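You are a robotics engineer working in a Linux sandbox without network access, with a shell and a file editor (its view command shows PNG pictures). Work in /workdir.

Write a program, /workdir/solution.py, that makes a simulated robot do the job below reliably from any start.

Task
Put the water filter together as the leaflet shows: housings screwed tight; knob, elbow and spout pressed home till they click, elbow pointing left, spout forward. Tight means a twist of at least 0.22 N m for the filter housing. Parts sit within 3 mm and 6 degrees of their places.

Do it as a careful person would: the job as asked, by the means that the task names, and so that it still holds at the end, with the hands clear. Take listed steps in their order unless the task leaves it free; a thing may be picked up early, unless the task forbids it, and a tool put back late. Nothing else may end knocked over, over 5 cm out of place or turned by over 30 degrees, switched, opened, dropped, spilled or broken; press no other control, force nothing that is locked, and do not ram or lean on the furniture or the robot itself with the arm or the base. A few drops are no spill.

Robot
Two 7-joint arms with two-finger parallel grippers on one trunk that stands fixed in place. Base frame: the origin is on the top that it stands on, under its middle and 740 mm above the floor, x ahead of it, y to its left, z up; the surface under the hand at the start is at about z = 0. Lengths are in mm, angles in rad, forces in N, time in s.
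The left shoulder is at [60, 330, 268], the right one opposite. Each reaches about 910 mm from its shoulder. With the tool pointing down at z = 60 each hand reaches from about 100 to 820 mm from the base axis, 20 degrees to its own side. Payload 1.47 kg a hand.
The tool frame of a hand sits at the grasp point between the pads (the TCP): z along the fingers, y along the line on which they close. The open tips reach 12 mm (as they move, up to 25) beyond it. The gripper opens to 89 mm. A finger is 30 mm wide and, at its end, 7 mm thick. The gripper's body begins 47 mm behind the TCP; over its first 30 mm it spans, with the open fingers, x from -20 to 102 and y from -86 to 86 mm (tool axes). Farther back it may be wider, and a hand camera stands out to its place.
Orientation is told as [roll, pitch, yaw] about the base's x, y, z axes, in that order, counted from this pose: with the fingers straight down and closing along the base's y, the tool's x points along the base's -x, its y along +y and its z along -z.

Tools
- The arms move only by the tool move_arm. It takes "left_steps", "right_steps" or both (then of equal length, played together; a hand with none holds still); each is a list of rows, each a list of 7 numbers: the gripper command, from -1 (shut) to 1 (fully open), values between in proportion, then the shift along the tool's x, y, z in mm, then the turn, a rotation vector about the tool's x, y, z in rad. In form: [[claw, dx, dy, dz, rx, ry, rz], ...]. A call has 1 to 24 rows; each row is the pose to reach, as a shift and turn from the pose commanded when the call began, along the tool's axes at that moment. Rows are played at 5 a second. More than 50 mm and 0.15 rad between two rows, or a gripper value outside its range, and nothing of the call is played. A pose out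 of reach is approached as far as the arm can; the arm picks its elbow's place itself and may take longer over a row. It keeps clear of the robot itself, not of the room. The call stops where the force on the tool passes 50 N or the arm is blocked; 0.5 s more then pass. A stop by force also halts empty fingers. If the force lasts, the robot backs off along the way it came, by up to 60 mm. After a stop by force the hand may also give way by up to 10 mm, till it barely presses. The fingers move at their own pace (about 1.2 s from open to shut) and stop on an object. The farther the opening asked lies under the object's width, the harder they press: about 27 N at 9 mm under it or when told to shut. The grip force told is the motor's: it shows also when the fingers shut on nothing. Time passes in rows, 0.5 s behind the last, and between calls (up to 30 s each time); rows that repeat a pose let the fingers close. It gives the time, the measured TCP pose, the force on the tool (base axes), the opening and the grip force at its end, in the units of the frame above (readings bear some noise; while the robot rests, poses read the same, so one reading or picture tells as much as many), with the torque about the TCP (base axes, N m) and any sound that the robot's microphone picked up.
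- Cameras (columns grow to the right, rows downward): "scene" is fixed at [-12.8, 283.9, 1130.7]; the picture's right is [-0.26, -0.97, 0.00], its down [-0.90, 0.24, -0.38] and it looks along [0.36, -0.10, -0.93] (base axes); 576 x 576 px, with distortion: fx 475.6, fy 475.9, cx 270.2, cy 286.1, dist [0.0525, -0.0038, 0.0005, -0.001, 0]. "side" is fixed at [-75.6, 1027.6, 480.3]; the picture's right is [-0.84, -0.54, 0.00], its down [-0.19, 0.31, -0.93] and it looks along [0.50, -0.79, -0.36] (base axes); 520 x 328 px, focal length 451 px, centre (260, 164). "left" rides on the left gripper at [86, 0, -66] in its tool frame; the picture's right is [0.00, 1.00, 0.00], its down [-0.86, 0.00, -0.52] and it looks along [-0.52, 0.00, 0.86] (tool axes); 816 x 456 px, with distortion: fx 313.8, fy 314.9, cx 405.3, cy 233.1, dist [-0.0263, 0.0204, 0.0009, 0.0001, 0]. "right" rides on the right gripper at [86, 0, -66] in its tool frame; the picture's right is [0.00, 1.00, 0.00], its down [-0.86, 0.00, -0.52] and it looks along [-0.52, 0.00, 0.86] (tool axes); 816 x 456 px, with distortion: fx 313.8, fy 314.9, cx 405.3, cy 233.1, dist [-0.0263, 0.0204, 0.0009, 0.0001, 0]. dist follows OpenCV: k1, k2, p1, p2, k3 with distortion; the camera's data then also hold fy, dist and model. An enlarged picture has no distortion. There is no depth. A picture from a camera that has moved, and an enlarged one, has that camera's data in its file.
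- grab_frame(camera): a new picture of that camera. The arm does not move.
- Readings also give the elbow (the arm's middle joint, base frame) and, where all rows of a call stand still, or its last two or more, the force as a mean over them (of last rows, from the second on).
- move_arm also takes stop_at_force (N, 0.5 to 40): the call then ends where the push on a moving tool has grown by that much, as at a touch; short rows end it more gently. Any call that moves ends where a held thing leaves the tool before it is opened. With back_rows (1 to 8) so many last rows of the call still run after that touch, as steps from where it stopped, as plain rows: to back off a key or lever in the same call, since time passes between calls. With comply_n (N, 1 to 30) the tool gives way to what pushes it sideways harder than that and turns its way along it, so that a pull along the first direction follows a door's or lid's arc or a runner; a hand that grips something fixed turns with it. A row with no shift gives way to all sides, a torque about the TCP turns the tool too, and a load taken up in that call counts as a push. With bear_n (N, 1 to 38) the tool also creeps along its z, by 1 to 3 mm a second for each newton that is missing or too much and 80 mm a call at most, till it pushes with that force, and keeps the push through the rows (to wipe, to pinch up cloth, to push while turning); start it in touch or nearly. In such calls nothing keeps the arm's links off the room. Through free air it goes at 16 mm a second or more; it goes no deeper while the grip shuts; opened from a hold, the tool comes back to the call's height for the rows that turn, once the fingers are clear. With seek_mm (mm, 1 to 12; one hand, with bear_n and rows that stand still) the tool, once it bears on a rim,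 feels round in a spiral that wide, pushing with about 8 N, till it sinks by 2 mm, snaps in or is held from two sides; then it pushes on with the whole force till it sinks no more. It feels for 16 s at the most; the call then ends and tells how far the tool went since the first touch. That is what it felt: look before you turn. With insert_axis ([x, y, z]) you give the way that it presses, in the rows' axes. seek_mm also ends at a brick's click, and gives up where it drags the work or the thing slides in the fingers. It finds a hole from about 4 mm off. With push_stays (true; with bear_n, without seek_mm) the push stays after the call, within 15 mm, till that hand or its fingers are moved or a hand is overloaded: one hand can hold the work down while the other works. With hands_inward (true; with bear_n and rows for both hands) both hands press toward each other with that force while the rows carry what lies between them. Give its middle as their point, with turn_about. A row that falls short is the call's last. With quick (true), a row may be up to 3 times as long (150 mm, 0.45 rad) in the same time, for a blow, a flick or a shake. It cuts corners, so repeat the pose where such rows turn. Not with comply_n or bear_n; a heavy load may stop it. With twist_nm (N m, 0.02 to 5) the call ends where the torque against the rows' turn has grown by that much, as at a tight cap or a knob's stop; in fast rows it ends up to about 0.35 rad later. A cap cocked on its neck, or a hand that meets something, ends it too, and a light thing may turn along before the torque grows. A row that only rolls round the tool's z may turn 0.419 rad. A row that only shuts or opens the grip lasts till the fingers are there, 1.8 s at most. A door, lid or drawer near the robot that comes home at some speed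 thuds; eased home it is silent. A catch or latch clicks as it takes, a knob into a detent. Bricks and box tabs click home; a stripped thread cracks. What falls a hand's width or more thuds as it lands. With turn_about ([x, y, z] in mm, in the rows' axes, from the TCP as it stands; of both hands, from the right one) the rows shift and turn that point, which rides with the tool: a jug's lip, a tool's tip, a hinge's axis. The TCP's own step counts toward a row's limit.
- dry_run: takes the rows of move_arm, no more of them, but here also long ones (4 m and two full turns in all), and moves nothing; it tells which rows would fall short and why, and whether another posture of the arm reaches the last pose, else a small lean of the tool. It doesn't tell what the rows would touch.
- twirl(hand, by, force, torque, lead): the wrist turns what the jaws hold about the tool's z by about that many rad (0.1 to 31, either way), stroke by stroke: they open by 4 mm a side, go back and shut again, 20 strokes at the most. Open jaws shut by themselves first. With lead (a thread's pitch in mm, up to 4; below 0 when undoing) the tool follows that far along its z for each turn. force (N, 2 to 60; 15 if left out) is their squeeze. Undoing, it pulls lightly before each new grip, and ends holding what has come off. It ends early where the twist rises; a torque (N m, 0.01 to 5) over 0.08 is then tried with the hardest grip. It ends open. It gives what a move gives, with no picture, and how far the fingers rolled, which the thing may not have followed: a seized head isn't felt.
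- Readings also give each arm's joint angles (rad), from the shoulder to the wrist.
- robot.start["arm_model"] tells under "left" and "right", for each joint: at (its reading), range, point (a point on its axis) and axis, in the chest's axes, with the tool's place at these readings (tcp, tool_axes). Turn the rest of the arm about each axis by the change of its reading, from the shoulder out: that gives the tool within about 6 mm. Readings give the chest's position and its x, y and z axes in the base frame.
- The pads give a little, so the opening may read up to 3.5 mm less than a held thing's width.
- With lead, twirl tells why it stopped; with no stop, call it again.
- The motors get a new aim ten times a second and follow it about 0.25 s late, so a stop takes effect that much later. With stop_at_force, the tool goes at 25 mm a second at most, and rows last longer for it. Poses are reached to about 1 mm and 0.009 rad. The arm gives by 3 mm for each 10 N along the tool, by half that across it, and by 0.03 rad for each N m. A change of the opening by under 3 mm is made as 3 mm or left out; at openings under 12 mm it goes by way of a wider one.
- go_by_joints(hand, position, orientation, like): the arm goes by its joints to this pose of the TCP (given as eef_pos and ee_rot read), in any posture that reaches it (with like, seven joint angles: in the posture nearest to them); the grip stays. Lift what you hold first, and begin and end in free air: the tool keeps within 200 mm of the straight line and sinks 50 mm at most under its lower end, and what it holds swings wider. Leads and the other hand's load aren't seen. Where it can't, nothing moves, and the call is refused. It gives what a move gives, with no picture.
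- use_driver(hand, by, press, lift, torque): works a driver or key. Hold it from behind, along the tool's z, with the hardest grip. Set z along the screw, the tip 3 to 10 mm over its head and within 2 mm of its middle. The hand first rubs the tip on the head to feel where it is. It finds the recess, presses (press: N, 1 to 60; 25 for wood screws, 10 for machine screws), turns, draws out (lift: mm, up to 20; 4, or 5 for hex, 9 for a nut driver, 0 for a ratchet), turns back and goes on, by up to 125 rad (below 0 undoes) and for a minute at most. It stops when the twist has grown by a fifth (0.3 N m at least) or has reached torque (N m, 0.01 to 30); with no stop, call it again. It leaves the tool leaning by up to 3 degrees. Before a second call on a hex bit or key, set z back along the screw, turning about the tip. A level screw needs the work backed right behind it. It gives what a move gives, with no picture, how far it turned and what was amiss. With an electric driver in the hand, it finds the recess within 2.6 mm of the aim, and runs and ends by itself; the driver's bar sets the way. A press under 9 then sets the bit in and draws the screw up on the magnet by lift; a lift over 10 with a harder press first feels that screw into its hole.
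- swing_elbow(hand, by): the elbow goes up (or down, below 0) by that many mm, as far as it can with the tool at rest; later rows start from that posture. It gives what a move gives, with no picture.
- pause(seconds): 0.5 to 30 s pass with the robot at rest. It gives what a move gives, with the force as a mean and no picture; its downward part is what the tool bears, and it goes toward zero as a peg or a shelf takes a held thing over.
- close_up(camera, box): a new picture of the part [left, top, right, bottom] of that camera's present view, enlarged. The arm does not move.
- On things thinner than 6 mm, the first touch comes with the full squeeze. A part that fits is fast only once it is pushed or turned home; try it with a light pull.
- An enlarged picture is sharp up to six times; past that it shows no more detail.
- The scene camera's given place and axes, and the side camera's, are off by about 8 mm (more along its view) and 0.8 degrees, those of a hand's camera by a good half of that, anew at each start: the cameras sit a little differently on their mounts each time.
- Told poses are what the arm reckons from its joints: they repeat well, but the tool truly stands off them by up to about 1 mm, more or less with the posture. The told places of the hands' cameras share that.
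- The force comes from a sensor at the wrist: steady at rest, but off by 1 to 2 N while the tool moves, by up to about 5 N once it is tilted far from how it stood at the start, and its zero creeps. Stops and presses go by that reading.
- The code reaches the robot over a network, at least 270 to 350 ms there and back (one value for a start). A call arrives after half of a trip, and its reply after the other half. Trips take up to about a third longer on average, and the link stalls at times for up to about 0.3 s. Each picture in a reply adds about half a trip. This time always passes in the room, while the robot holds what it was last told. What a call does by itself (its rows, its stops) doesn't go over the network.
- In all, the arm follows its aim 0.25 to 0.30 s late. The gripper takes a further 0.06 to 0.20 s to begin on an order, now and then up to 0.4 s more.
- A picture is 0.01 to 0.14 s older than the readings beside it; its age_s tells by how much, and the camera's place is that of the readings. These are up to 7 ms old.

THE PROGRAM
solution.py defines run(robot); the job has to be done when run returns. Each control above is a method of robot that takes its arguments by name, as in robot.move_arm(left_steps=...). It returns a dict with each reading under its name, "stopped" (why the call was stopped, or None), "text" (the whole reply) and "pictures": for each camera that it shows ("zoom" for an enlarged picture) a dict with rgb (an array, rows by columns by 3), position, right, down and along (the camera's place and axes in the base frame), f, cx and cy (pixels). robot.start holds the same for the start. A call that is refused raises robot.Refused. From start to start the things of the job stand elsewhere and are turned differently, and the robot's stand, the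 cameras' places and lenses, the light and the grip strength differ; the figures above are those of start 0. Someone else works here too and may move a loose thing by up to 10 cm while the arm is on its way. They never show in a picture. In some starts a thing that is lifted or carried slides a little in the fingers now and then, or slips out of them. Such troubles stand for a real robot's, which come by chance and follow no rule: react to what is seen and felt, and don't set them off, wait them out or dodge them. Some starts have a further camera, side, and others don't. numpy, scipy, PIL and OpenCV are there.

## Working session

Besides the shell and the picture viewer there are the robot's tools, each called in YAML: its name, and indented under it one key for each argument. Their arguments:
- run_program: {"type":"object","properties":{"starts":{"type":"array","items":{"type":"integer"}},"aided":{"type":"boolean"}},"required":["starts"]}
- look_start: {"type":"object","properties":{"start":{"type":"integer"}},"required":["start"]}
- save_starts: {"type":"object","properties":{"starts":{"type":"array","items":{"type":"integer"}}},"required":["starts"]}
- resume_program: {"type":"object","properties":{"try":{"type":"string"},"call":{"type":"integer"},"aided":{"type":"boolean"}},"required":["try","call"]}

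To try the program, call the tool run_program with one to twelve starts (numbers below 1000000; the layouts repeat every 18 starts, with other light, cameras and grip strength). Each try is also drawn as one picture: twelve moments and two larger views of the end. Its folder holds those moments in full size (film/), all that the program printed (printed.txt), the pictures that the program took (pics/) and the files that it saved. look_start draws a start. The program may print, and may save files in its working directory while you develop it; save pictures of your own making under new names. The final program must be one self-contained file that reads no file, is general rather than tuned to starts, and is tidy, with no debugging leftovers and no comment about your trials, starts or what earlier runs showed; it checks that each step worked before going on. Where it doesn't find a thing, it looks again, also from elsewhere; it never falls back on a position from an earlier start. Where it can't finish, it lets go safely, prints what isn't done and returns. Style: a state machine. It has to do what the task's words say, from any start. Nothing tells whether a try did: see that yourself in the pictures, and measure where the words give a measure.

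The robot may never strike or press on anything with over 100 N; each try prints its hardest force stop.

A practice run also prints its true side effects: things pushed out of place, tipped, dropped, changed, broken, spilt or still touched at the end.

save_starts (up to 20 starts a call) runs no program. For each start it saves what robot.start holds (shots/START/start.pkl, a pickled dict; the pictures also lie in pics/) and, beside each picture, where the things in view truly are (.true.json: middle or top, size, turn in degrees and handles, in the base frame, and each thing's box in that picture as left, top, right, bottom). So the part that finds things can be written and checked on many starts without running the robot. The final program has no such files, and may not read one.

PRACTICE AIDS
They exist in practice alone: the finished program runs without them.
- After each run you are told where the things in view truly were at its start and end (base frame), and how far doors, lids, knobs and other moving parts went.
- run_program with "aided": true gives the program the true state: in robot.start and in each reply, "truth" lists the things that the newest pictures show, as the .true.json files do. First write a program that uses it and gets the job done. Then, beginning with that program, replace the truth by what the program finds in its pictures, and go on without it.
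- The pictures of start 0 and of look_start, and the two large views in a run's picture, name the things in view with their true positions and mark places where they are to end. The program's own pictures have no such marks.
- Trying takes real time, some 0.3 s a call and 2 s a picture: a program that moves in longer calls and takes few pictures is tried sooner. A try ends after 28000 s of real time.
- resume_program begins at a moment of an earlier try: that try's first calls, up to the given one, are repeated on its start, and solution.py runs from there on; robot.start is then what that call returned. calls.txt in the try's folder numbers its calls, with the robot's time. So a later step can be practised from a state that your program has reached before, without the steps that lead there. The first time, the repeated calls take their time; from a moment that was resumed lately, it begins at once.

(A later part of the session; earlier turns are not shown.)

View /workdir/pics/a.png

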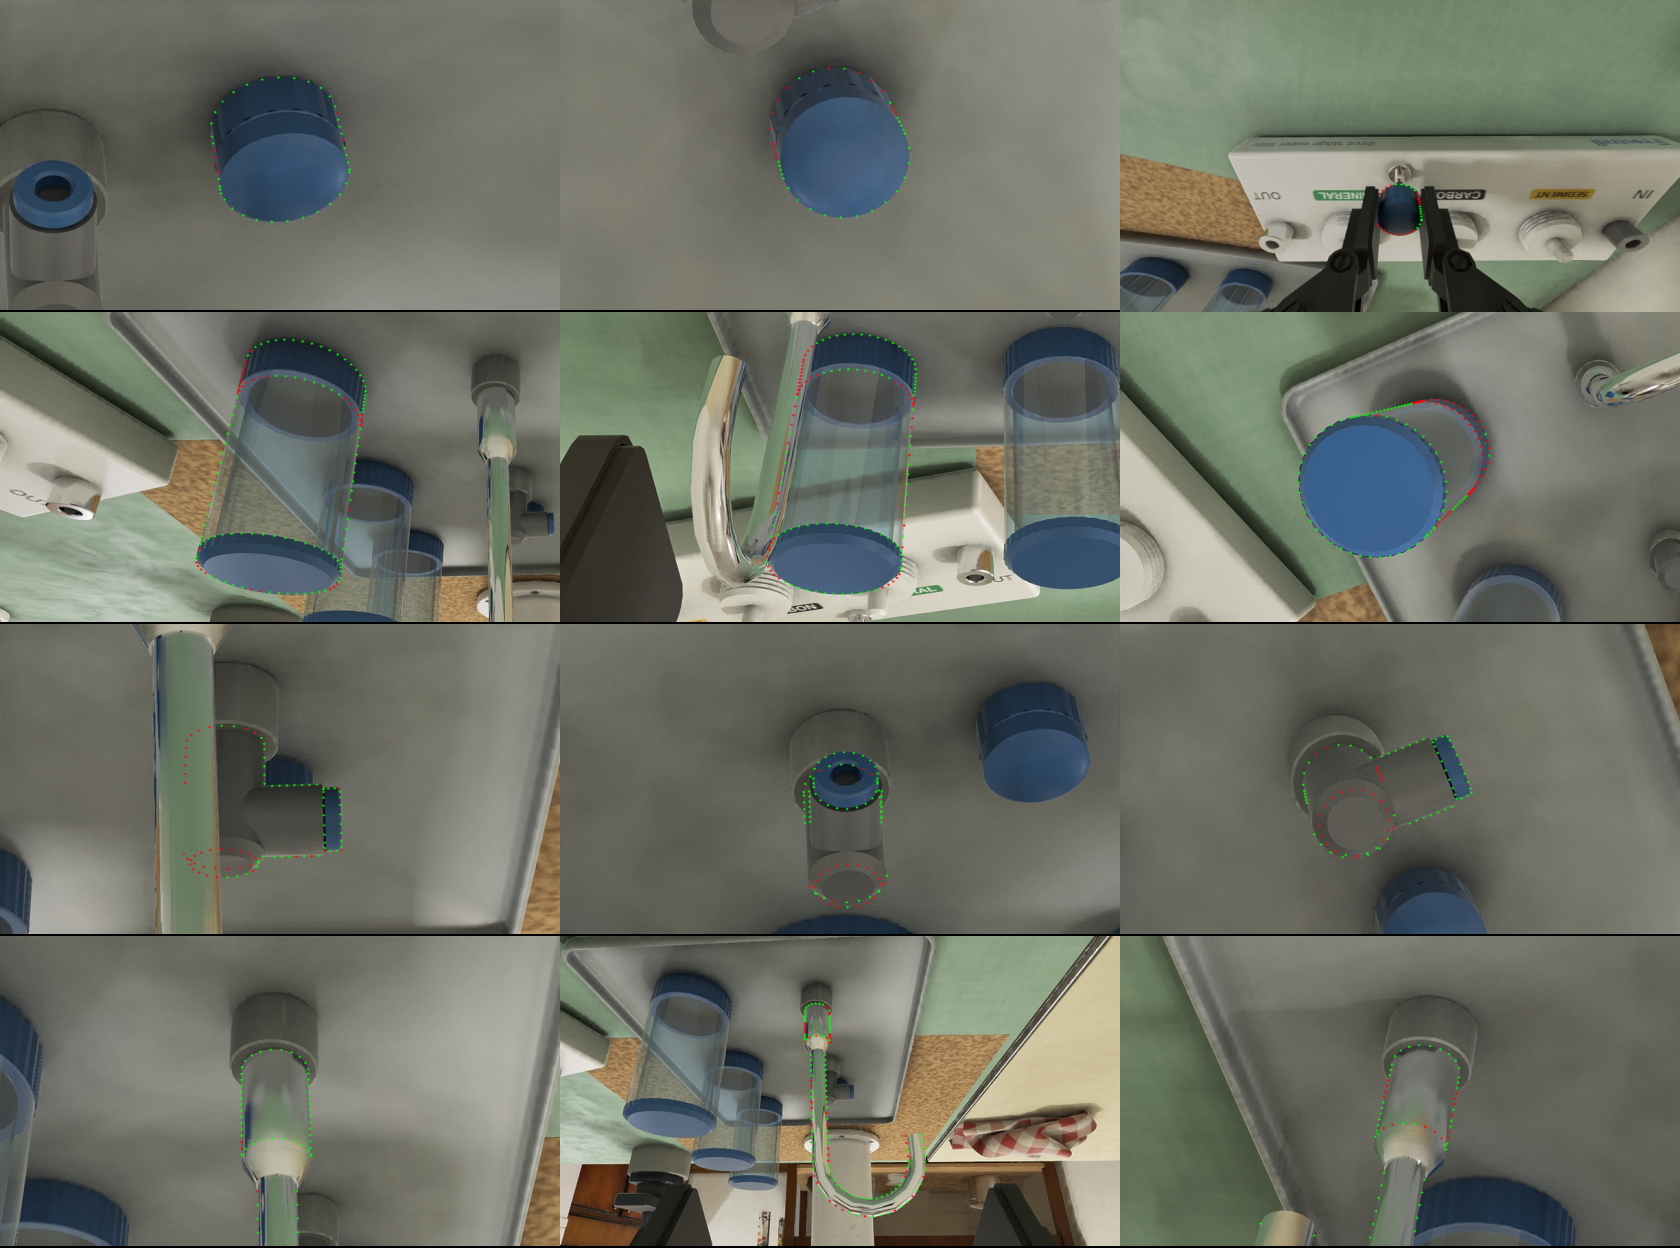

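```bash
cd /workdir; ls; ls dev; wc -l dev/p*.py; cat dev/p1_geom.py dev/p2_outline.py
```

```text
dev
pics
runs
shots
solution.py
start0
tr.py
e1.py
e10.py
e2.py
e3.py
e4.py
e5.py
e6.py
e7.py
e8.py
e9.py
e_common.py
fing.py
k.sh
kin.py
lib0.py
m9l.npy
m9lt.npy
m9r.npy
m9rt.npy
mont.py
mounts.pkl
off.py
p1_geom.py
p2_outline.py
p3_view.py
p4_solids.py
p5_hand.py
p6_things.py
p7_arm.py
t1.py
t2.py
t3.py
t4.py
t5.py
t6.py
t7.py
util.py
   58 dev/p1_geom.py
  103 dev/p2_outline.py
  246 dev/p3_view.py
   85 dev/p4_solids.py
   56 dev/p5_hand.py
   97 dev/p6_things.py
  183 dev/p7_arm.py
  828 total
import functools
import itertools
import re
from dataclasses import dataclass, field, replace

import cv2
import numpy as np
from scipy.spatial.transform import Rotation
from scipy.stats import qmc

# --------------------------------------------------------------------------------------
# Frames: 4 x 4 matrices, lengths in mm
# --------------------------------------------------------------------------------------

X, Y, Z = np.eye(3)


def frame(origin=(0, 0, 0), axes=np.eye(3)):
    pose = np.eye(4)
    pose[:3, :3], pose[:3, 3] = axes, origin
    return pose


def turn(axis, angle):
    return frame(axes=Rotation.from_rotvec(np.asarray(axis, float) * angle).as_matrix())


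def inverse(pose):
    return frame(-pose[:3, :3].T @ pose[:3, 3], pose[:3, :3].T)


def apply(pose, points):
    return np.asarray(points, float) @ pose[:3, :3].T + pose[:3, 3]


def raised(pose, height):
    return frame(Z * height) @ pose


def unit(vectors):
    return vectors / (np.linalg.norm(vectors, axis=-1, keepdims=True) + 1e-12)


def rotvec(pose):
    return Rotation.from_matrix(pose[:3, :3]).as_rotvec()


def distance(one, other):
    return float(np.linalg.norm(one[:3, 3] - other[:3, 3]))


def angle_between(one, other):
    return float(np.arccos(np.clip(unit(one) @ unit(other), -1, 1)))


def box_corners(low, high):
    return np.array(list(itertools.product(*zip(low, high))), float)


# --------------------------------------------------------------------------------------
# Outlines. A feature maps the eye's place to edge points, their tangents and the
# directions in which its colour ends; a shape is a list of (colour, feature).
# --------------------------------------------------------------------------------------


def round_about(radius):
    angles = np.linspace(0, 2 * np.pi, int(np.clip(2 * radius, 20, 44)), endpoint=False)
    outward = np.c_[np.cos(angles), np.sin(angles), 0 * angles]
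    return outward, np.cross(Z, outward)


def circle(centre, radius, facing=1):
    """A round edge on a face that looks up (facing 1) or down (facing -1)."""
    outward, tangent = round_about(radius)

    def feature(eye):
        count = len(outward) if (eye[2] - centre[2]) * facing > 0 else 0
        return centre + radius * outward[:count], tangent[:count], outward[:count]
    return feature


def rims(radius, low, high, side=1, faces=(-1, 1)):
    """The stretches of a cylinder's two rims that bound it (side 1) or its bore (side -1).

    faces names the ends that are bare: -1 the lower one, 1 the upper one.
    """
    outward, tangent = round_about(radius)

    def feature(eye):
        found = []
        for height, facing in ((low, -1), (high, 1)):
            points = radius * outward + height * Z
            wall_seen = side * np.sum(outward * (eye - points), 1) > 0
            bounds = wall_seen != (facing in faces and (eye[2] - height) * facing > 0)
            found.append((points[bounds], tangent[bounds], side * outward[bounds] + facing * Z))
        return tuple(np.concatenate(column) for column in zip(*found))
    return feature


def tube(path, radius):
    """Both flanks of a round rod along the path."""
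    path = np.asarray(path, float)
    tangent = unit(np.gradient(path, axis=0))

    def feature(eye):
        sight = eye - path
        sight -= tangent * np.sum(sight * tangent, 1, keepdims=True)
        lean = np.minimum(radius / np.linalg.norm(sight, axis=1, keepdims=True), 1)
        across = np.cross(tangent, unit(sight)) * np.sqrt(1 - lean ** 2)
        outward = np.concatenate([lean * unit(sight) + across, lean * unit(sight) - across])
        return np.tile(path, (2, 1)) + radius * outward, np.tile(tangent, (2, 1)), outward
    return feature


def spaced(start, end, step=3.0):
    count = max(2, int(np.linalg.norm(np.subtract(end, start)) / step) + 1)
    return np.linspace(start, end, count)


def flanks(radius, low, high):
    return tube(spaced(low * Z, high * Z, max(2.0, (high - low) / 14)), radius)


def line(start, end, outward, step=3.0, only_from_inside=False):
    """A straight edge, if need be only where the face beyond it is turned from the eye."""
    points = spaced(start, end, step)
    tangent, outward = (np.tile(unit(np.array(v, float)), (len(points), 1))
                        for v in (points[1] - points[0], outward))

    def feature(eye):
        count = 0 if only_from_inside and (eye - points[0]) @ outward[0] > 0 else len(points)
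        return points[:count], tangent[:count], outward[:count]
    return feature


def oblong(centre, half_x, half_y, corner, **manner):
    """The four sides of a level rectangle, without its corners."""
    sides = []
    for outward, along, reach, length in ((X, Y, half_x, half_y), (Y, X, half_y, half_x)):
        for sign in (1, -1):
            middle, half = centre + sign * reach * outward, (length - corner) * along
            sides.append(line(middle - half, middle + half, sign * outward, **manner))
    return sides


def placed(pose, feature):
    back = inverse(pose)

    def moved(eye):
        points, tangent, outward = feature(apply(back, eye))
        return apply(pose, points), tangent @ pose[:3, :3].T, outward @ pose[:3, :3].T
    return moved


def drum(colour, radius, low, high, faces=(-1, 1)):
    return [(colour, rims(radius, low, high, faces=faces)), (colour, flanks(radius, low + 1, high - 1))]


def moved_shape(pose, shape):
    return [(colour, placed(pose, feature)) for colour, feature in shape]
```

```bash
cd /workdir; cat dev/p3_view.py dev/p4_solids.py
```

```text
# --------------------------------------------------------------------------------------
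# Pictures, and fitting a shape's pose to them
# --------------------------------------------------------------------------------------

# Colour: (how much of it a pixel has, the step in that measure that makes a clear edge)
COLOURS = {
    "blue": (lambda r, g, b: (b - r) / (r + g + b), 0.10),
    "red": (lambda r, g, b: (r - g) / (r + g + b), 0.12),
    "yellow": (lambda r, g, b: (np.minimum(r, g) - b) / (r + g + b), 0.09),
    "green": (lambda r, g, b: (g - r) / (r + g + b), 0.07),
    "dark": (lambda r, g, b: -np.log(r + g + b), 0.25),
    "white": (lambda r, g, b: np.log(np.minimum(r, b)), 0.20),
    "plain": (lambda r, g, b: -(np.abs(g - r) + np.abs(g - b)) / (r + g + b), 0.05),
    "any": (lambda r, g, b: np.log(np.dstack([r, g, b])), 0.10),
}


class View:
    """One picture with its camera's pose; hides() tells which points something covers."""

    def __init__(self, picture, pose):
        self.rgb = picture["rgb"]
        self.place(pose)
        self.focal = np.array([picture["f"], picture.get("fy", picture["f"])])
        self.centre = np.array([picture["cx"], picture["cy"]])
        self.lens = np.array(picture.get("dist", np.zeros(5)), float)
        self.size = np.array(self.rgb.shape[1::-1])
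        self.covers = []
        self._channels = {}

    def place(self, pose):
        self.pose, self.eye = pose, pose[:3, 3]

    def channel(self, colour):
        if colour not in self._channels:
            smooth = cv2.GaussianBlur(self.rgb.astype(np.float32), (0, 0), 0.9) + 10
            self._channels[colour] = COLOURS[colour][0](*cv2.split(smooth))
        return self._channels[colour]

    def project(self, points):
        local = (points - self.eye) @ self.pose[:3, :3]
        depth = np.maximum(local[..., 2], 1e-3)
        x, y = np.clip(local[..., 0] / depth, -3, 3), np.clip(local[..., 1] / depth, -3, 3)
        k1, k2, p1, p2, _ = self.lens
        r2 = x * x + y * y
        gain = 1 + r2 * (k1 + r2 * k2)
        bent = np.stack([x * gain + 2 * p1 * x * y + p2 * (r2 + 2 * x * x),
                         y * gain + 2 * p2 * x * y + p1 * (r2 + 2 * y * y)], -1)
        return bent * self.focal + self.centre

    def at_height(self, pixels, height):
        """Where the pixels' rays meet a level plane."""
        flat = cv2.undistortPoints((np.reshape(pixels, (-1, 1, 2)) - self.centre) / self.focal,
                                   np.eye(3), self.lens).reshape(-1, 2)
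        rays = np.c_[flat, np.ones(len(flat))] @ self.pose[:3, :3].T
        return self.eye + rays * ((height - self.eye[2]) / np.minimum(rays[:, 2:], -1e-3))

    def shows(self, points, border=3):
        pixels = self.project(points)
        shown = np.all((pixels > border) & (pixels < self.size - 1 - border), -1)
        shown &= (points - self.eye) @ self.pose[:3, 2] > 20
        for cover in self.covers:
            shown &= ~cover.hides(self.eye, points)
        return shown

    def sample(self, colour, pixels):
        pixels = pixels.astype(np.float32)
        return cv2.remap(self.channel(colour), pixels[..., 0], pixels[..., 1], cv2.INTER_LINEAR,
                         borderMode=cv2.BORDER_REPLICATE)

    def contrast(self, colour, inside, outside):
        """The step from outside to inside, in units of a clear edge."""
        step = (self.sample(colour, inside) - self.sample(colour, outside)) / COLOURS[colour][1]
        return np.abs(step).max(-1) if colour == "any" else step


class Edges:
    """The edge points of one colour that a view should show of a shape at a pose."""

    def __init__(self, view, colour, points, tangent, outward, pivot, axes):
        self.view, self.colour = view, colour
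        self.pixels = view.project(points)
        along = unit(view.project(points + 0.1 * tangent) - self.pixels)
        normal = np.c_[along[:, 1], -along[:, 0]]
        across = unit(np.cross(tangent, view.eye - points))
        across *= np.sign(np.sum(across * outward, 1, keepdims=True))
        scale = np.sum(normal * (view.project(points + 0.1 * across) - self.pixels), 1) / 0.1
        self.along, self.normal = along, normal * np.sign(scale)[:, None]
        self.scale = np.abs(scale) + 1e-6
        moves = [np.broadcast_to(axis, points.shape) for axis in axes.T]
        moves += [np.cross(axis, points - pivot) for axis in axes.T]
        self.flow = np.stack([view.project(points + 1e-3 * move) - self.pixels
                              for move in moves], -1) / 1e-3

    def votes(self, steps, slack):
        """For each trial step of the pose, how many points lie on their edge within slack mm."""
        pixels = self.pixels + np.einsum("pij,sj->spi", self.flow, steps)
        gap = self.normal * np.maximum(slack * self.scale, 1.3)[:, None]
        return np.clip(self.view.contrast(self.colour, pixels - gap, pixels + gap), 0, 1).sum(1)

    def nearest(self, reach):
        """Each point's way in pixels to the best edge within reach mm, and that edge's contrast."""
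        span = np.maximum(reach * self.scale, 2.0)[:, None]
        grid = np.linspace(-1, 1, 25)
        pixels = self.pixels[:, None] + self.normal[:, None] * (span * grid)[..., None]
        gap = (self.normal * np.maximum(span / 10, 1.2))[:, None]
        contrast = sum(self.view.contrast(self.colour, pixels + aside - gap, pixels + aside + gap)
                       for aside in self.along[:, None] * np.array([-1.5, 0, 1.5])[:, None, None, None]) / 3
        before, here, after = contrast[:, :-2], contrast[:, 1:-1], contrast[:, 2:]
        merit = np.sqrt(np.clip(here, 0, 4)) * (1 - 0.6 * grid[1:-1] ** 2)
        merit[(here < before) | (here < after)] = 0
        rows, best = np.arange(len(here)), merit.argmax(1)
        before, here, after = before[rows, best], here[rows, best], after[rows, best]
        between = np.clip((after - before) / (2 * (2 * here - before - after) + 1e-9), -0.5, 0.5)
        offset = (grid[best + 1] + between * (grid[1] - grid[0])) * span[:, 0]
        return offset, np.where(merit[rows, best] > 0, here, 0)


def edges_of(shape, pose, views, axes):
    found = []
    for view in views:
        eye, by_colour = apply(inverse(pose), view.eye), {}
        for colour, feature in shape:
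            by_colour.setdefault(colour, []).append(feature(eye))
        for colour, pieces in by_colour.items():
            points, tangent, outward = (np.concatenate(column) @ pose[:3, :3].T
                                        for column in zip(*pieces))
            points += pose[:3, 3]
            shown = view.shows(points)
            if shown.any():
                found.append(Edges(view, colour, points[shown], tangent[shown], outward[shown],
                                   pose[:3, 3], axes))
    return found


@dataclass
class Fit:
    pose: np.ndarray
    support: float = 0.0        # the share of the expected edge points that were found
    count: int = 0              # how many were found
    doubt: np.ndarray = field(default_factory=lambda: np.full(6, np.inf))


TRIAL_STEPS = np.r_[np.zeros((1, 6)), 2 * qmc.Sobol(6, seed=1).random(1024) - 1]


def fit(shape, start, spread, views, axes=np.eye(3), grain=0.3):
    """Fit a pose that may lie off start by spread (three shifts, three turns, along axes).

    grain is how closely, in mm, the views can be expected to agree with the shape.
    """
    spread, total = np.maximum(spread, 1e-5), np.zeros(6)

    def pose():
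        axes_now = Rotation.from_rotvec(axes @ total[3:]).as_matrix() @ start[:3, :3]
        return frame(start[:3, 3] + axes @ total[:3], axes_now)

    span = spread.astype(float)
    for _ in range(4):
        edges = edges_of(shape, pose(), views, axes)
        if not edges:
            return Fit(start)
        sweep = np.concatenate([np.abs(np.einsum("pi,pij->pj", e.normal, e.flow)) / e.scale[:, None]
                                for e in edges]).mean(0) * span
        slack = max(0.25 * np.linalg.norm(sweep), grain)
        steps = TRIAL_STEPS * span
        votes = sum(e.votes(steps, slack) for e in edges)
        total += steps[np.argmax(votes * (1 - 0.03 * np.sum(((total + steps) / spread) ** 2, 1)))]
        span *= 0.45
        if slack <= 1.5 * grain:
            break

    for reach in np.maximum(np.array([2.5, 1.6, 1.0, 0.0, 0.0]) * slack, 3 * grain):
        edges = edges_of(shape, pose(), views, axes)
        if not edges:
            return Fit(start)
        offset, contrast = (np.concatenate(column) for column in zip(*(e.nearest(reach) for e in edges)))
        slope = np.concatenate([np.einsum("pi,pij->pj", e.normal, e.flow) for e in edges])
        noise = np.maximum(np.concatenate([e.scale for e in edges]) * reach / 3, 0.7)
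        step = np.zeros(6)
        for _ in range(4):
            miss = (offset - slope @ step) / noise
            weight = np.clip(2 * contrast - 0.5, 0, 1) / (noise * (1 + miss ** 2)) ** 2
            stiffness = slope.T @ (weight[:, None] * slope) / 4 + np.diag(4 / spread ** 2)
            step = np.linalg.solve(stiffness, slope.T @ (weight * offset) / 4 - 4 * total / spread ** 2)
        total += step
    found = (np.abs(miss) < 1.5) & (contrast > 0.5)
    return Fit(pose(), found.mean(), int(found.sum()), np.sqrt(np.diag(np.linalg.inv(stiffness))))


class Plan:
    """The table as seen from above, pieced together from several views."""

    CELL = 3.0

    def __init__(self, views, low, high):
        self.views = views
        self.grid = np.stack(np.meshgrid(*(np.arange(a, b, self.CELL) for a, b in zip(low, high)), indexing="ij"), -1)
        self.layer = functools.lru_cache(None)(self.layer)
        self.sights = functools.lru_cache(None)(self.sights)

    def sights(self, height):
        """For each view, the cells' pixels and the weight that it has for them."""
        points = np.dstack([self.grid, np.full(self.grid.shape[:2], height)])
        coarse, found = points[::3, ::3].reshape(-1, 3), []
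        for view in self.views:
            weight = view.shows(coarse) * unit(view.eye - coarse)[:, 2] ** 4 + 1e-6
            weight = weight.reshape(points[::3, ::3].shape[:2]).astype(np.float32)
            found.append((view.project(points), cv2.resize(cv2.erode(weight, None), points.shape[1::-1])))
        return found

    def layer(self, colour, height):
        """How much of the colour there is at this height, in units of a clear edge."""
        total = sum(np.atleast_3d(view.sample(colour, pixels)) * weight[..., None]
                    for view, (pixels, weight) in zip(self.views, self.sights(height)))
        weights = sum(weight for _, weight in self.sights(height))
        return total.mean(2) / weights / COLOURS[colour][1]

    def matches(self, shape, rest, yaws, count):
        """The poses, each a rest turned by a yaw and shifted, where the shape's outline shows best."""
        eye = apply(inverse(rest), (1, 1, 5000))
        outline = []
        for colour, feature in shape:
            points, _, outward = feature(eye)
            points, outward = apply(rest, points), outward @ rest[:3, :3].T
            outline += [(colour, point, unit(way[:2])) for point, way in zip(points, outward) if np.hypot(*way[:2]) > 0.5]
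        outline = outline[::1 + len(outline) // 110]
        margin = int(max(np.hypot(*point[:2]) for _, point, _ in outline) / self.CELL) + 3
        layers = {key: np.pad(self.layer(*key), margin, mode="edge")
                  for key in {(colour, 10 * round(point[2] / 10)) for colour, point, _ in outline}}
        rows, columns = self.grid.shape[:2]
        scores = np.zeros((len(yaws), rows, columns), np.float32)
        for score, yaw in zip(scores, yaws):
            spin = turn(Z, yaw)[:2, :2]
            for colour, point, outward in outline:
                layer = layers[colour, 10 * round(point[2] / 10)]
                cells = margin + np.rint((point[:2] + np.outer((-3.5, 3.5), outward)) @ spin.T / self.CELL).astype(int)
                inside, outside = (layer[i:i + rows, j:j + columns] for i, j in cells)
                score += np.clip(np.abs(inside - outside) if colour == "any" else inside - outside, 0, 1)
        best = scores.max(0)
        peaks = np.argwhere(best == cv2.dilate(best, np.ones((9, 9))))
        peaks = peaks[np.argsort(-best[tuple(peaks.T)])[:count]]
        return [(best[i, j] / len(outline), frame((*self.grid[i, j], 0)) @ turn(Z, yaws[scores[:, i, j].argmax()]) @ rest)
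                for i, j in peaks]


# --------------------------------------------------------------------------------------
# Solids: boxes and cylinders that take up room and hide what lies behind them
# --------------------------------------------------------------------------------------


@dataclass
class Solid:
    pose: np.ndarray
    half: np.ndarray
    is_round: bool = False
    is_floor: bool = False      # a well-known surface that the fingers may come close to


def block(low, high, **manner):
    return Solid(frame(np.add(low, high) / 2), np.abs(np.subtract(high, low)) / 2, **manner)


def rod(radius, start, end):
    along = np.subtract(end, start)
    axes = Rotation.align_vectors([along], [Z])[0].as_matrix()
    half = np.array([radius, radius, np.linalg.norm(along) / 2])
    return Solid(frame(np.add(start, end) / 2, axes), half, is_round=True)


def post(radius, low, high, x=0.0, y=0.0):
    return block((x - radius, y - radius, low), (x + radius, y + radius, high), is_round=True)


def moved(pose, solids):
    return [replace(solid, pose=pose @ solid.pose) for solid in solids]


def skin(solids, step=12.0):
    """Points all over the solids' surfaces."""
    found = []
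    for solid in solids:
        ticks = [np.linspace(-1, 1, int(np.ceil(2 * half / step)) + 1) for half in solid.half]
        grid = np.stack(np.meshgrid(*ticks), -1).reshape(-1, 3)
        grid = grid[np.abs(grid).max(1) == 1]
        if solid.is_round:
            grid[:, :2] = unit(grid[:, :2]) * np.abs(grid[:, :2]).max(1, keepdims=True)
        found.append(apply(solid.pose, grid * solid.half))
    return np.concatenate(found)


class Solids:
    FLOOR_GAIN = 8.0            # a gap to a floor counts this many times

    def __init__(self, solids):
        self.back = np.array([inverse(solid.pose) for solid in solids])
        self.half = np.array([solid.half for solid in solids])[:, None]
        self.is_round = np.array([solid.is_round for solid in solids])[:, None]
        self.gain = np.array([self.FLOOR_GAIN if solid.is_floor else 1.0 for solid in solids])[:, None]

    def _local(self, points, which=slice(None)):
        back = self.back[which]
        return np.atleast_2d(points) @ back[:, :3, :3].transpose(0, 2, 1) + back[:, None, :3, 3]

    def _gaps(self, points, which=slice(None)):
        local = np.abs(self._local(points, which))
        radial = np.hypot(local[..., :1], local[..., 1:2])
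        across = np.where(self.is_round[which, None], radial * (1, 0), local[..., :2])
        out = np.concatenate([across, local[..., 2:]], -1) - self.half[which]
        return np.linalg.norm(np.maximum(out, 0), axis=-1) + np.minimum(out.max(-1), 0)

    def gap(self, points, radii=0.0, enough=40.0):
        """The least distance from balls round the points to any solid, up to enough."""
        middle = points.mean(0)
        size = np.max(np.linalg.norm(points - middle, axis=1) + radii)
        near = self._gaps(middle)[:, 0] < size + enough
        return float(np.min((self._gaps(points, near) - radii) * self.gain[near], initial=enough))

    def hides(self, eye, points):
        start = self._local(eye)
        ray = self._local(points + 2.5 * unit(eye - points)) - start + 1e-9
        one, other = (-self.half - start) / ray, (self.half - start) / ray
        enter, leave = np.minimum(one, other).max(-1), np.maximum(one, other).min(-1)
        a, b = np.sum(ray[..., :2] ** 2, -1), np.sum(ray[..., :2] * start[..., :2], -1)
        square = b * b - a * (np.sum(start[..., :2] ** 2, -1) - self.half[..., 0] ** 2)
        root = np.sqrt(np.maximum(square, 0))
        enter = np.where(self.is_round, np.maximum(enter, (-b - root) / a), enter)
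        leave = np.where(self.is_round, np.minimum(leave, (-b + root) / a), leave)
        return np.any(np.maximum(enter, 0) < np.minimum(leave, 1), 0)
```

```bash
cd /workdir; cat dev/p5_hand.py dev/p6_things.py dev/p7_arm.py
```

```text
# --------------------------------------------------------------------------------------
# The hand, in the tool's frame
# --------------------------------------------------------------------------------------

FULL_OPENING = 89.0
DOWN = frame(axes=np.diag([-1.0, 1.0, -1.0]))
CAMERA_MOUNT = frame((86.5, 0, -66.8), Rotation.from_matrix(
    [[0, -0.8562, -0.5167], [1, 0, 0], [0, -0.5167, 0.8562]]).as_matrix())
CAMERA_SLANT = np.arcsin(0.5167)


def tip_reach(opening):
    """How far the fingertips stand beyond the TCP: the fingers swing on links of 55 mm."""
    return np.sqrt(55 ** 2 - (opening / 2 - 8.9) ** 2) - 30


def finger_solids(opening):
    inner, tip = opening / 2, tip_reach(opening)
    steps = ((0, 7, tip - 12, tip), (0, 14, tip - 38, tip - 12), (3, 25, tip - 50, tip - 38),
             (3, 33, tip - 62, tip - 50), (3, max(42, 53 - inner), -100, tip - 62))
    return [block((-16, side * (inner + near), back), (16, side * (inner + far), front))
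            for side in (1, -1) for near, far, back, front in steps]


HAND_BODY = [
    block((-23, -52, -77), (23, 52, -47)), block((-38, -52, -150), (38, 52, -77)),
    post(42, -260, -150), block((-58, -16, -120), (-34, 16, -82)), block((-12, -56, -174), (12, -38, -153)),
    block((73, -13, -99), (110, 13, -67)), rod(13, (36, 0, -122), (82, 0, -90)),
]


@functools.lru_cache(None)
def hand_skin(opening):
    return np.r_[skin(finger_solids(opening), 11), skin(HAND_BODY, 22)]


def finger_outline(opening):
    """The edges of the wide open fingers against the room, as the hand's camera sees them."""
    tip = tip_reach(opening)
    edges = (((-14.85, 0, -35), (-14.85, 0, -10), -X), ((-9, 0, -1.25), (8, 0, -1.25), Z),
             ((16, 6.8, -19), (16, 6.8, -8), Y), ((8, 13.7, -37), (8, 13.7, -18), Y),
             ((14, 2.6, -0.5), (14, 5.6, -0.5), Z))
    shift = np.array([0, opening / 2, tip])
    return [("dark", line((start + shift) * mirror, (end + shift) * mirror, outward * mirror, step=0.6))
            for mirror in ((1, 1, 1), (1, -1, 1)) for start, end, outward in edges]


def fit_mount(views, opening):
    """Where the camera really sits on the hand, from how it sees the open fingers."""
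    for view in views:
        view.place(CAMERA_MOUNT)
    outline = moved_shape(inverse(CAMERA_MOUNT), finger_outline(opening))
    found = fit(outline, CAMERA_MOUNT, [10, 10, 10, 0.02, 0.02, 0.02], views, grain=0.08)
    return replace(found, pose=CAMERA_MOUNT @ inverse(found.pose) @ CAMERA_MOUNT)


# --------------------------------------------------------------------------------------
# The things of the job. A part's frame has z up as it sits on the base, and x the way it points.
# --------------------------------------------------------------------------------------


@dataclass(eq=False)
class Kind:
    name: str
    shape: list
    solids: list
    rests: list = field(default_factory=lambda: [frame()])      # how it can lie on a level floor
    is_round: bool = False

    def skin(self):
        return skin(self.solids, 8)


def on_side(radius, length):
    return frame((-length / 2, 0, radius)) @ turn(Y, np.pi / 2)


def upside_down(length):
    return frame(length * Z) @ turn(Y, np.pi)


def cartridge(name, colour):
    shape = drum(colour, 19, 0, 8, faces=(-1,)) + drum(colour, 19, 78, 86, faces=(1,))
    shape += [("any", flanks(18, 12, 74)), ("dark", circle(86 * Z, 6.3)), ("dark", circle(0 * Z, 6.3, -1))]
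    return Kind(name, shape, [post(19, 0, 86)], [frame(), on_side(19, 86), upside_down(86)], is_round=True)


def flat_rests(radius, middle):
    return [frame(radius * Z) @ turn(X, side * np.pi / 2) @ frame(-np.array(middle)) for side in (1, -1)]


PORTS = {"sediment": (-85, 14), "carbon": (0, 14), "mineral": (85, 14)}
PORT_COLOURS = {"sediment": "yellow", "carbon": "dark", "mineral": "green"}
INLET, OUTLET, STEM = (-147, 14), (147, 14), (42.5, -47)

KNOB = Kind("knob", drum("blue", 12.5, 0, 18), [post(12.5, 0, 18)],
            [frame(), on_side(12.5, 18), upside_down(18)], is_round=True)
SEAL = Kind("seal", [("red", rims(29, 0, 5)), ("red", rims(23.5, 0, 5, side=-1))],
            [post(29, 0, 5)], is_round=True)
CARTRIDGES = {name: cartridge(f"{name} cartridge", colour) for name, colour in PORT_COLOURS.items()}
HOUSING = Kind("housing",
               drum("blue", 28, 0, 18, faces=(-1,)) + drum("blue", 28, 97, 103.5, faces=(1,))
               + [("any", flanks(27, 22, 93))],
               [post(28, 0, 105)], [frame(), on_side(28, 105), upside_down(105)], is_round=True)

PLUG = [("any", flanks(5, -12, -2))]
ELBOW = Kind("elbow",
             PLUG + [("any", flanks(9, 1, 10)), ("any", rims(9, 0, 30)), ("any", circle(30 * Z, 8)),
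                     ("any", tube(spaced((11, 0, 20), (21, 0, 20), 1.5), 8.5))]
             + moved_shape(frame(20 * Z) @ turn(Y, np.pi / 2), drum("blue", 8, 22.5, 26, faces=(1,))),
             [post(5, -14, 0), post(9, 0, 30), rod(8.5, (0, 0, 20), (26, 0, 20))],
             [frame(20 * Z)] + flat_rests(9, (0, 0, 15)))

BEND = np.linspace(np.pi, 0, 25)
SPOUT_PIPE = np.r_[spaced(38 * Z, 112 * Z, 4), np.c_[30 + 30 * np.cos(BEND), 0 * BEND, 116 + 30 * np.sin(BEND)],
                   spaced((60, 0, 112), (60, 0, 101), 4)]
SPOUT = Kind("spout",
             PLUG + [("any", flanks(9, 1, 29)), ("any", rims(9, 0, 30, faces=(-1,))), ("any", tube(SPOUT_PIPE, 4.5))],
             [post(5, -14, 0), post(9, 0, 35), post(4.5, 35, 116), post(4.5, 100, 116, x=60)]
             + [rod(4.5, start, end) for start, end in zip(SPOUT_PIPE[19:43:6], SPOUT_PIPE[25:44:6])],
             [frame(20 * Z)] + flat_rests(7, (20, 0, 80)))

PLATE = block((-165, -63, 0), (165, 63, 32), is_floor=True)
BASE = Kind(
    "base",
    [("plain", side) for side in oblong(31 * Z, 164.2, 62.2, 6, step=8, only_from_inside=True)]
    + [(PORT_COLOURS[name], side) for name, (x, _) in PORTS.items()
       for side in oblong(np.array([x, -25.3, 32]), 24.6, 5.2, 2, step=2)]
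    + [edge for port in PORTS.values() for edge in moved_shape(
        frame((*port, 0)), [("any", circle(46 * Z, 21.1)), ("any", flanks(6, 48, 59))])]
    + [edge for socket in (INLET, OUTLET) for edge in moved_shape(
        frame((*socket, 0)), [("any", rims(11, 32, 47.6)), ("any", circle(47.6 * Z, 5.15))])]
    + moved_shape(frame((*STEM, 0)), [("any", rims(8, 32, 35))]),
    [PLATE, post(8, 32, 46, *STEM), post(11, 32, 48, *INLET), post(11, 32, 48, *OUTLET)]
    + [solid for port in PORTS.values() for solid in (post(22.5, 32, 46, *port), post(6, 46, 62, *port))])

TRAY = Kind(
    "tray", [("plain", side) for side in oblong(14 * Z, 160, 120, 25, step=8)],
    [block((-160, -120, 0), (160, 120, 4), is_floor=True)]
    + [block(np.multiply(low, (sign, sign, 1)), np.multiply(high, (sign, sign, 1))) for sign in (1, -1)
       for low, high in (((156, -120, 0), (160, 120, 20)), ((-160, 116, 0), (160, 120, 20)))])
HOLDER = Kind("holder", [], [post(12, 4, 20)])

LEAFLET_SLOPE = turn(Y, -0.96)
LEAFLET = Kind(
    "leaflet",
    moved_shape(LEAFLET_SLOPE, [("plain", line(-200 * Y, 200 * Y, -X, step=10))]
                + [("plain", line((10, side * 210, 0), (130, side * 210, 0), side * Y, step=8)) for side in (1, -1)]),
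    moved(LEAFLET_SLOPE, [block((0, -212, -200), (330, 212, 3))]))
TABLE_EDGE = Kind("wall", [("green", line(-750 * Y, 750 * Y, X, step=15))], [block((0, -2000, -100), (500, 2000, 1500))])


# --------------------------------------------------------------------------------------
# The arms
# --------------------------------------------------------------------------------------


class Setback(Exception):
    """A step did not go as it should."""


class Linkage:
    """An arm's kinematics, for many postures at once."""

    def __init__(self, model, chest):
        self.home = np.array(model["at"])
        self.low, self.high = np.array(model["range"]).T
        self.points = apply(chest, model["point"])
        self.axes = unit(np.array(model["axis"]) @ chest[:3, :3].T)
        self.tool = chest @ frame(model["tcp"], Rotation.from_matrix(np.transpose(model["tool_axes"])).as_matrix())
        self.shoulder = self.points[0]

    def forward(self, angles):
        """The tool's poses, and each joint's place and axis."""
        angles = np.atleast_2d(angles)
        chain, points, axes = np.tile(np.eye(4), (len(angles), 1, 1)), [], []
        for point, axis, change in zip(self.points, self.axes, (angles - self.home).T):
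            points.append(chain[:, :3, :3] @ point + chain[:, :3, 3])
            axes.append(chain[:, :3, :3] @ axis)
            joint = np.tile(np.eye(4), (len(angles), 1, 1))
            joint[:, :3, :3] = Rotation.from_rotvec(change[:, None] * axis).as_matrix()
            joint[:, :3, 3] = point - joint[:, :3, :3] @ point
            chain = chain @ joint
        return chain @ self.tool, np.stack(points, 1), np.stack(axes, 1)

    def solve(self, poses):
        """Elbow-up postures for the poses, and how far each is from a limit (below 0: out of reach)."""
        poses = np.reshape(poses, (-1, 4, 4))
        wrist = poses[:, :3, 3] - 240 * poses[:, :3, 2] - self.shoulder
        angles = np.tile([0.0, 0.0, 0.0, 1.8, 0.0, 1.3, 0.0], (len(poses), 1))
        angles[:, 0] = np.arctan2(wrist[:, 1], wrist[:, 0]) * self.axes[0, 2]
        free = [0, 1, 3, 4, 5, 6]
        for round_ in range(30):
            tool, points, axes = self.forward(angles)
            twist = Rotation.from_matrix(poses[:, :3, :3] @ tool[:, :3, :3].transpose(0, 2, 1)).as_rotvec()
            if round_ == 0:
                angles[:, 6] = np.sum(twist * axes[:, 6], 1)
                continue
            miss = np.c_[(poses[:, :3, 3] - tool[:, :3, 3]) / 300, twist]
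            slopes = np.concatenate([np.cross(axes, tool[:, None, :3, 3] - points) / 300, axes], 2)[:, free]
            step = np.linalg.solve(slopes @ slopes.transpose(0, 2, 1) + 1e-3 * np.eye(6),
                                   slopes @ miss[..., None])[..., 0]
            angles[:, free] += step / np.maximum(np.abs(step).max(1, keepdims=True) / 0.4, 1)
            angles[:, 3] = np.clip(angles[:, 3], 0.05, 3.15)
        angles = (angles + np.pi) % (2 * np.pi) - np.pi
        leeway = np.minimum(angles - self.low, self.high - angles).min(1)
        return angles, np.where(np.linalg.norm(miss, axis=1) < 3e-3, leeway, -1.0)

    def bones(self, angles):
        """The tool's poses, and the shoulder, elbow, wrist and flange of each posture."""
        tool, points, _ = self.forward(angles)
        return tool, points[:, [0, 3, 5, 6]]


class Arm:
    LINK_RADIUS = 62.0
    LEVERS = np.array([550, 550, 350, 450, 250, 300, 110])     # mm of travel for a rad of each joint

    def __init__(self, robot, name, readings):
        self.robot, self.name, self.readings = robot, name, readings
        chest = frame(readings["chest position"], np.transpose(readings["chest axes"]))
        self.linkage = Linkage(readings["arm_model"][name], chest)
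        self.side = np.sign(self.linkage.shoulder[1])
        self.mount = CAMERA_MOUNT
        self.claw = 1.0
        self.sounds = []
        self.lens = readings["pictures"][name]

    def read(self, name):
        return np.array(self.readings[f"{self.name}_{name}"], float)

    @property
    def pose(self):
        return frame(self.read("eef_pos"), Rotation.from_euler("xyz", self.read("ee_rot")).as_matrix()) @ DOWN

    @property
    def opening(self):
        return float(self.read("opening"))

    def solids(self, angles=None):
        """The room that the arm takes up."""
        tool, bones = self.linkage.bones(self.read("joint angles") if angles is None else angles)
        links = [rod(self.LINK_RADIUS, start - 40 * unit(end - start), end + 40 * unit(end - start))
                 for start, end in zip(bones[0], bones[0, 1:])]
        return links + moved(tool[0], HAND_BODY + finger_solids(self.opening))

    def gaps(self, angles, obstacles, points):
        """The room left round the arm, and round the points that ride on its tool, in each posture."""
        found = []
        for tool, (_, elbow, wrist, flange) in zip(*self.linkage.bones(angles)):
            balls = np.r_[np.linspace(elbow, wrist, 7), [flange]]
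            radii = self.LINK_RADIUS + np.array([10, 3, 0, 0, 0, 0, 0, -15])
            found.append(min(obstacles.gap(apply(tool, points)), obstacles.gap(balls, radii)))
        return np.array(found)

    def call(self, control, **arguments):
        """Run one of the robot's controls; tell why it was stopped, if it was."""
        reply = getattr(self.robot, control)(**arguments)
        self.readings.update(reply)
        self.sounds += re.findall(r"\w+", " ".join(re.findall(r"heard: (.*)", reply["text"])))
        return reply["stopped"]

    def play(self, steps, **manner):
        rows = [[self.claw, *map(float, step)] for step in steps]
        return self.call("move_arm", **{f"{self.name}_steps": rows}, **manner)

    def go(self, goal, step=25.0, **manner):
        """Move the tool straight to the goal."""
        while True:
            change = inverse(self.pose) @ goal
            whole = np.r_[change[:3, 3], rotvec(change)]
            count = 1 + int(max(np.linalg.norm(whole[:3]) / step, np.linalg.norm(whole[3:]) / 0.12))
            stopped = self.play([whole * k / count for k in range(1, min(count, 24) + 1)], **manner)
            if stopped or count <= 24:
                return stopped

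    def route(self, goal, obstacles, points):
        """Postures that lead from the present one to the goal posture, clear of the obstacles."""
        start = self.read("joint angles")

        def stops_over(angles):
            tool = self.linkage.forward(angles)[0][0]
            inward = unit((self.linkage.shoulder - tool[:3, 3]) * (1, 1, 0))
            stops, leeway = self.linkage.solve([frame(up * Z + back * inward) @ tool
                                                for up, back in ((70, 0), (70, 90), (200, 0), (200, 130))])
            return [stop for stop in stops[leeway > 0.05] if self.gaps(stop, obstacles, points)[0] > 20]

        @functools.lru_cache(None)
        def is_clear(one, other):
            path = np.linspace(one, other, 3 + int(np.linalg.norm(np.subtract(other, one) * self.LEVERS) / 20))
            gaps = self.gaps(path, obstacles, points)
            ramp = 2.5 * np.arange(len(path)) - 3
            return np.all(gaps >= np.minimum(20, np.minimum(gaps[0] + ramp, gaps[-1] + ramp[::-1])))

        ways = [[tuple(angles) for angles in (start, first, second, goal) if angles is not None]
                for first in [None, *stops_over(start)] for second in [None, *stops_over(goal)]]
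        ways.sort(key=lambda way: np.linalg.norm(np.diff(way, axis=0) * self.LEVERS, axis=1).sum() + 50 * len(way))
        for way in ways:
            if all(map(is_clear, way, way[1:])):
                return [stop for one, other in zip(way, way[1:])
                        for stop in np.linspace(one, other, 2 + int(abs(other[0] - one[0]) / 1.2))[1:]]
        raise Setback(f"the {self.name} arm has no clear way")

    def travel(self, goal, obstacles, points):
        """Go by the joints to a pose of the tool."""
        angles, leeway = self.linkage.solve(goal)
        if leeway[0] < 0:
            raise Setback(f"the {self.name} arm does not reach there")
        stops = self.route(angles[0], obstacles, points)
        for stop, pose in zip(stops, [*self.linkage.forward(stops)[0][:-1], goal]):
            orientation = Rotation.from_matrix((pose @ DOWN)[:3, :3]).as_euler("xyz")
            stopped = self.call("go_by_joints", hand=self.name, position=pose[:3, 3].tolist(),
                                orientation=orientation.tolist(), like=stop.tolist())
            if stopped:
                raise Setback(stopped)

    def grip(self, opening):
        self.claw = float(np.clip(2 * opening / FULL_OPENING - 1, -1, 1))
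        self.play([np.zeros(6)])

    def look(self, around=None):
        """A picture at rest: the whole view, or the part of it round some points, enlarged."""
        self.call("pause", seconds=0.5)
        pose = self.pose @ self.mount
        if around is None:
            return View(self.robot.grab_frame(camera=self.name)["pictures"][self.name], pose)
        whole = View(self.lens, pose)
        pixels = whole.project(around)
        low, high = pixels.min(0), pixels.max(0)
        size = whole.size * np.clip(np.max((high - low + 16) / whole.size), 1 / 6, 1)
        corner = np.clip((low + high - size) / 2, 0, whole.size - size)
        box = [int(value) for value in (*corner, *(corner + size))]
        return View(self.robot.close_up(camera=self.name, box=box)["pictures"]["zoom"], pose)
```

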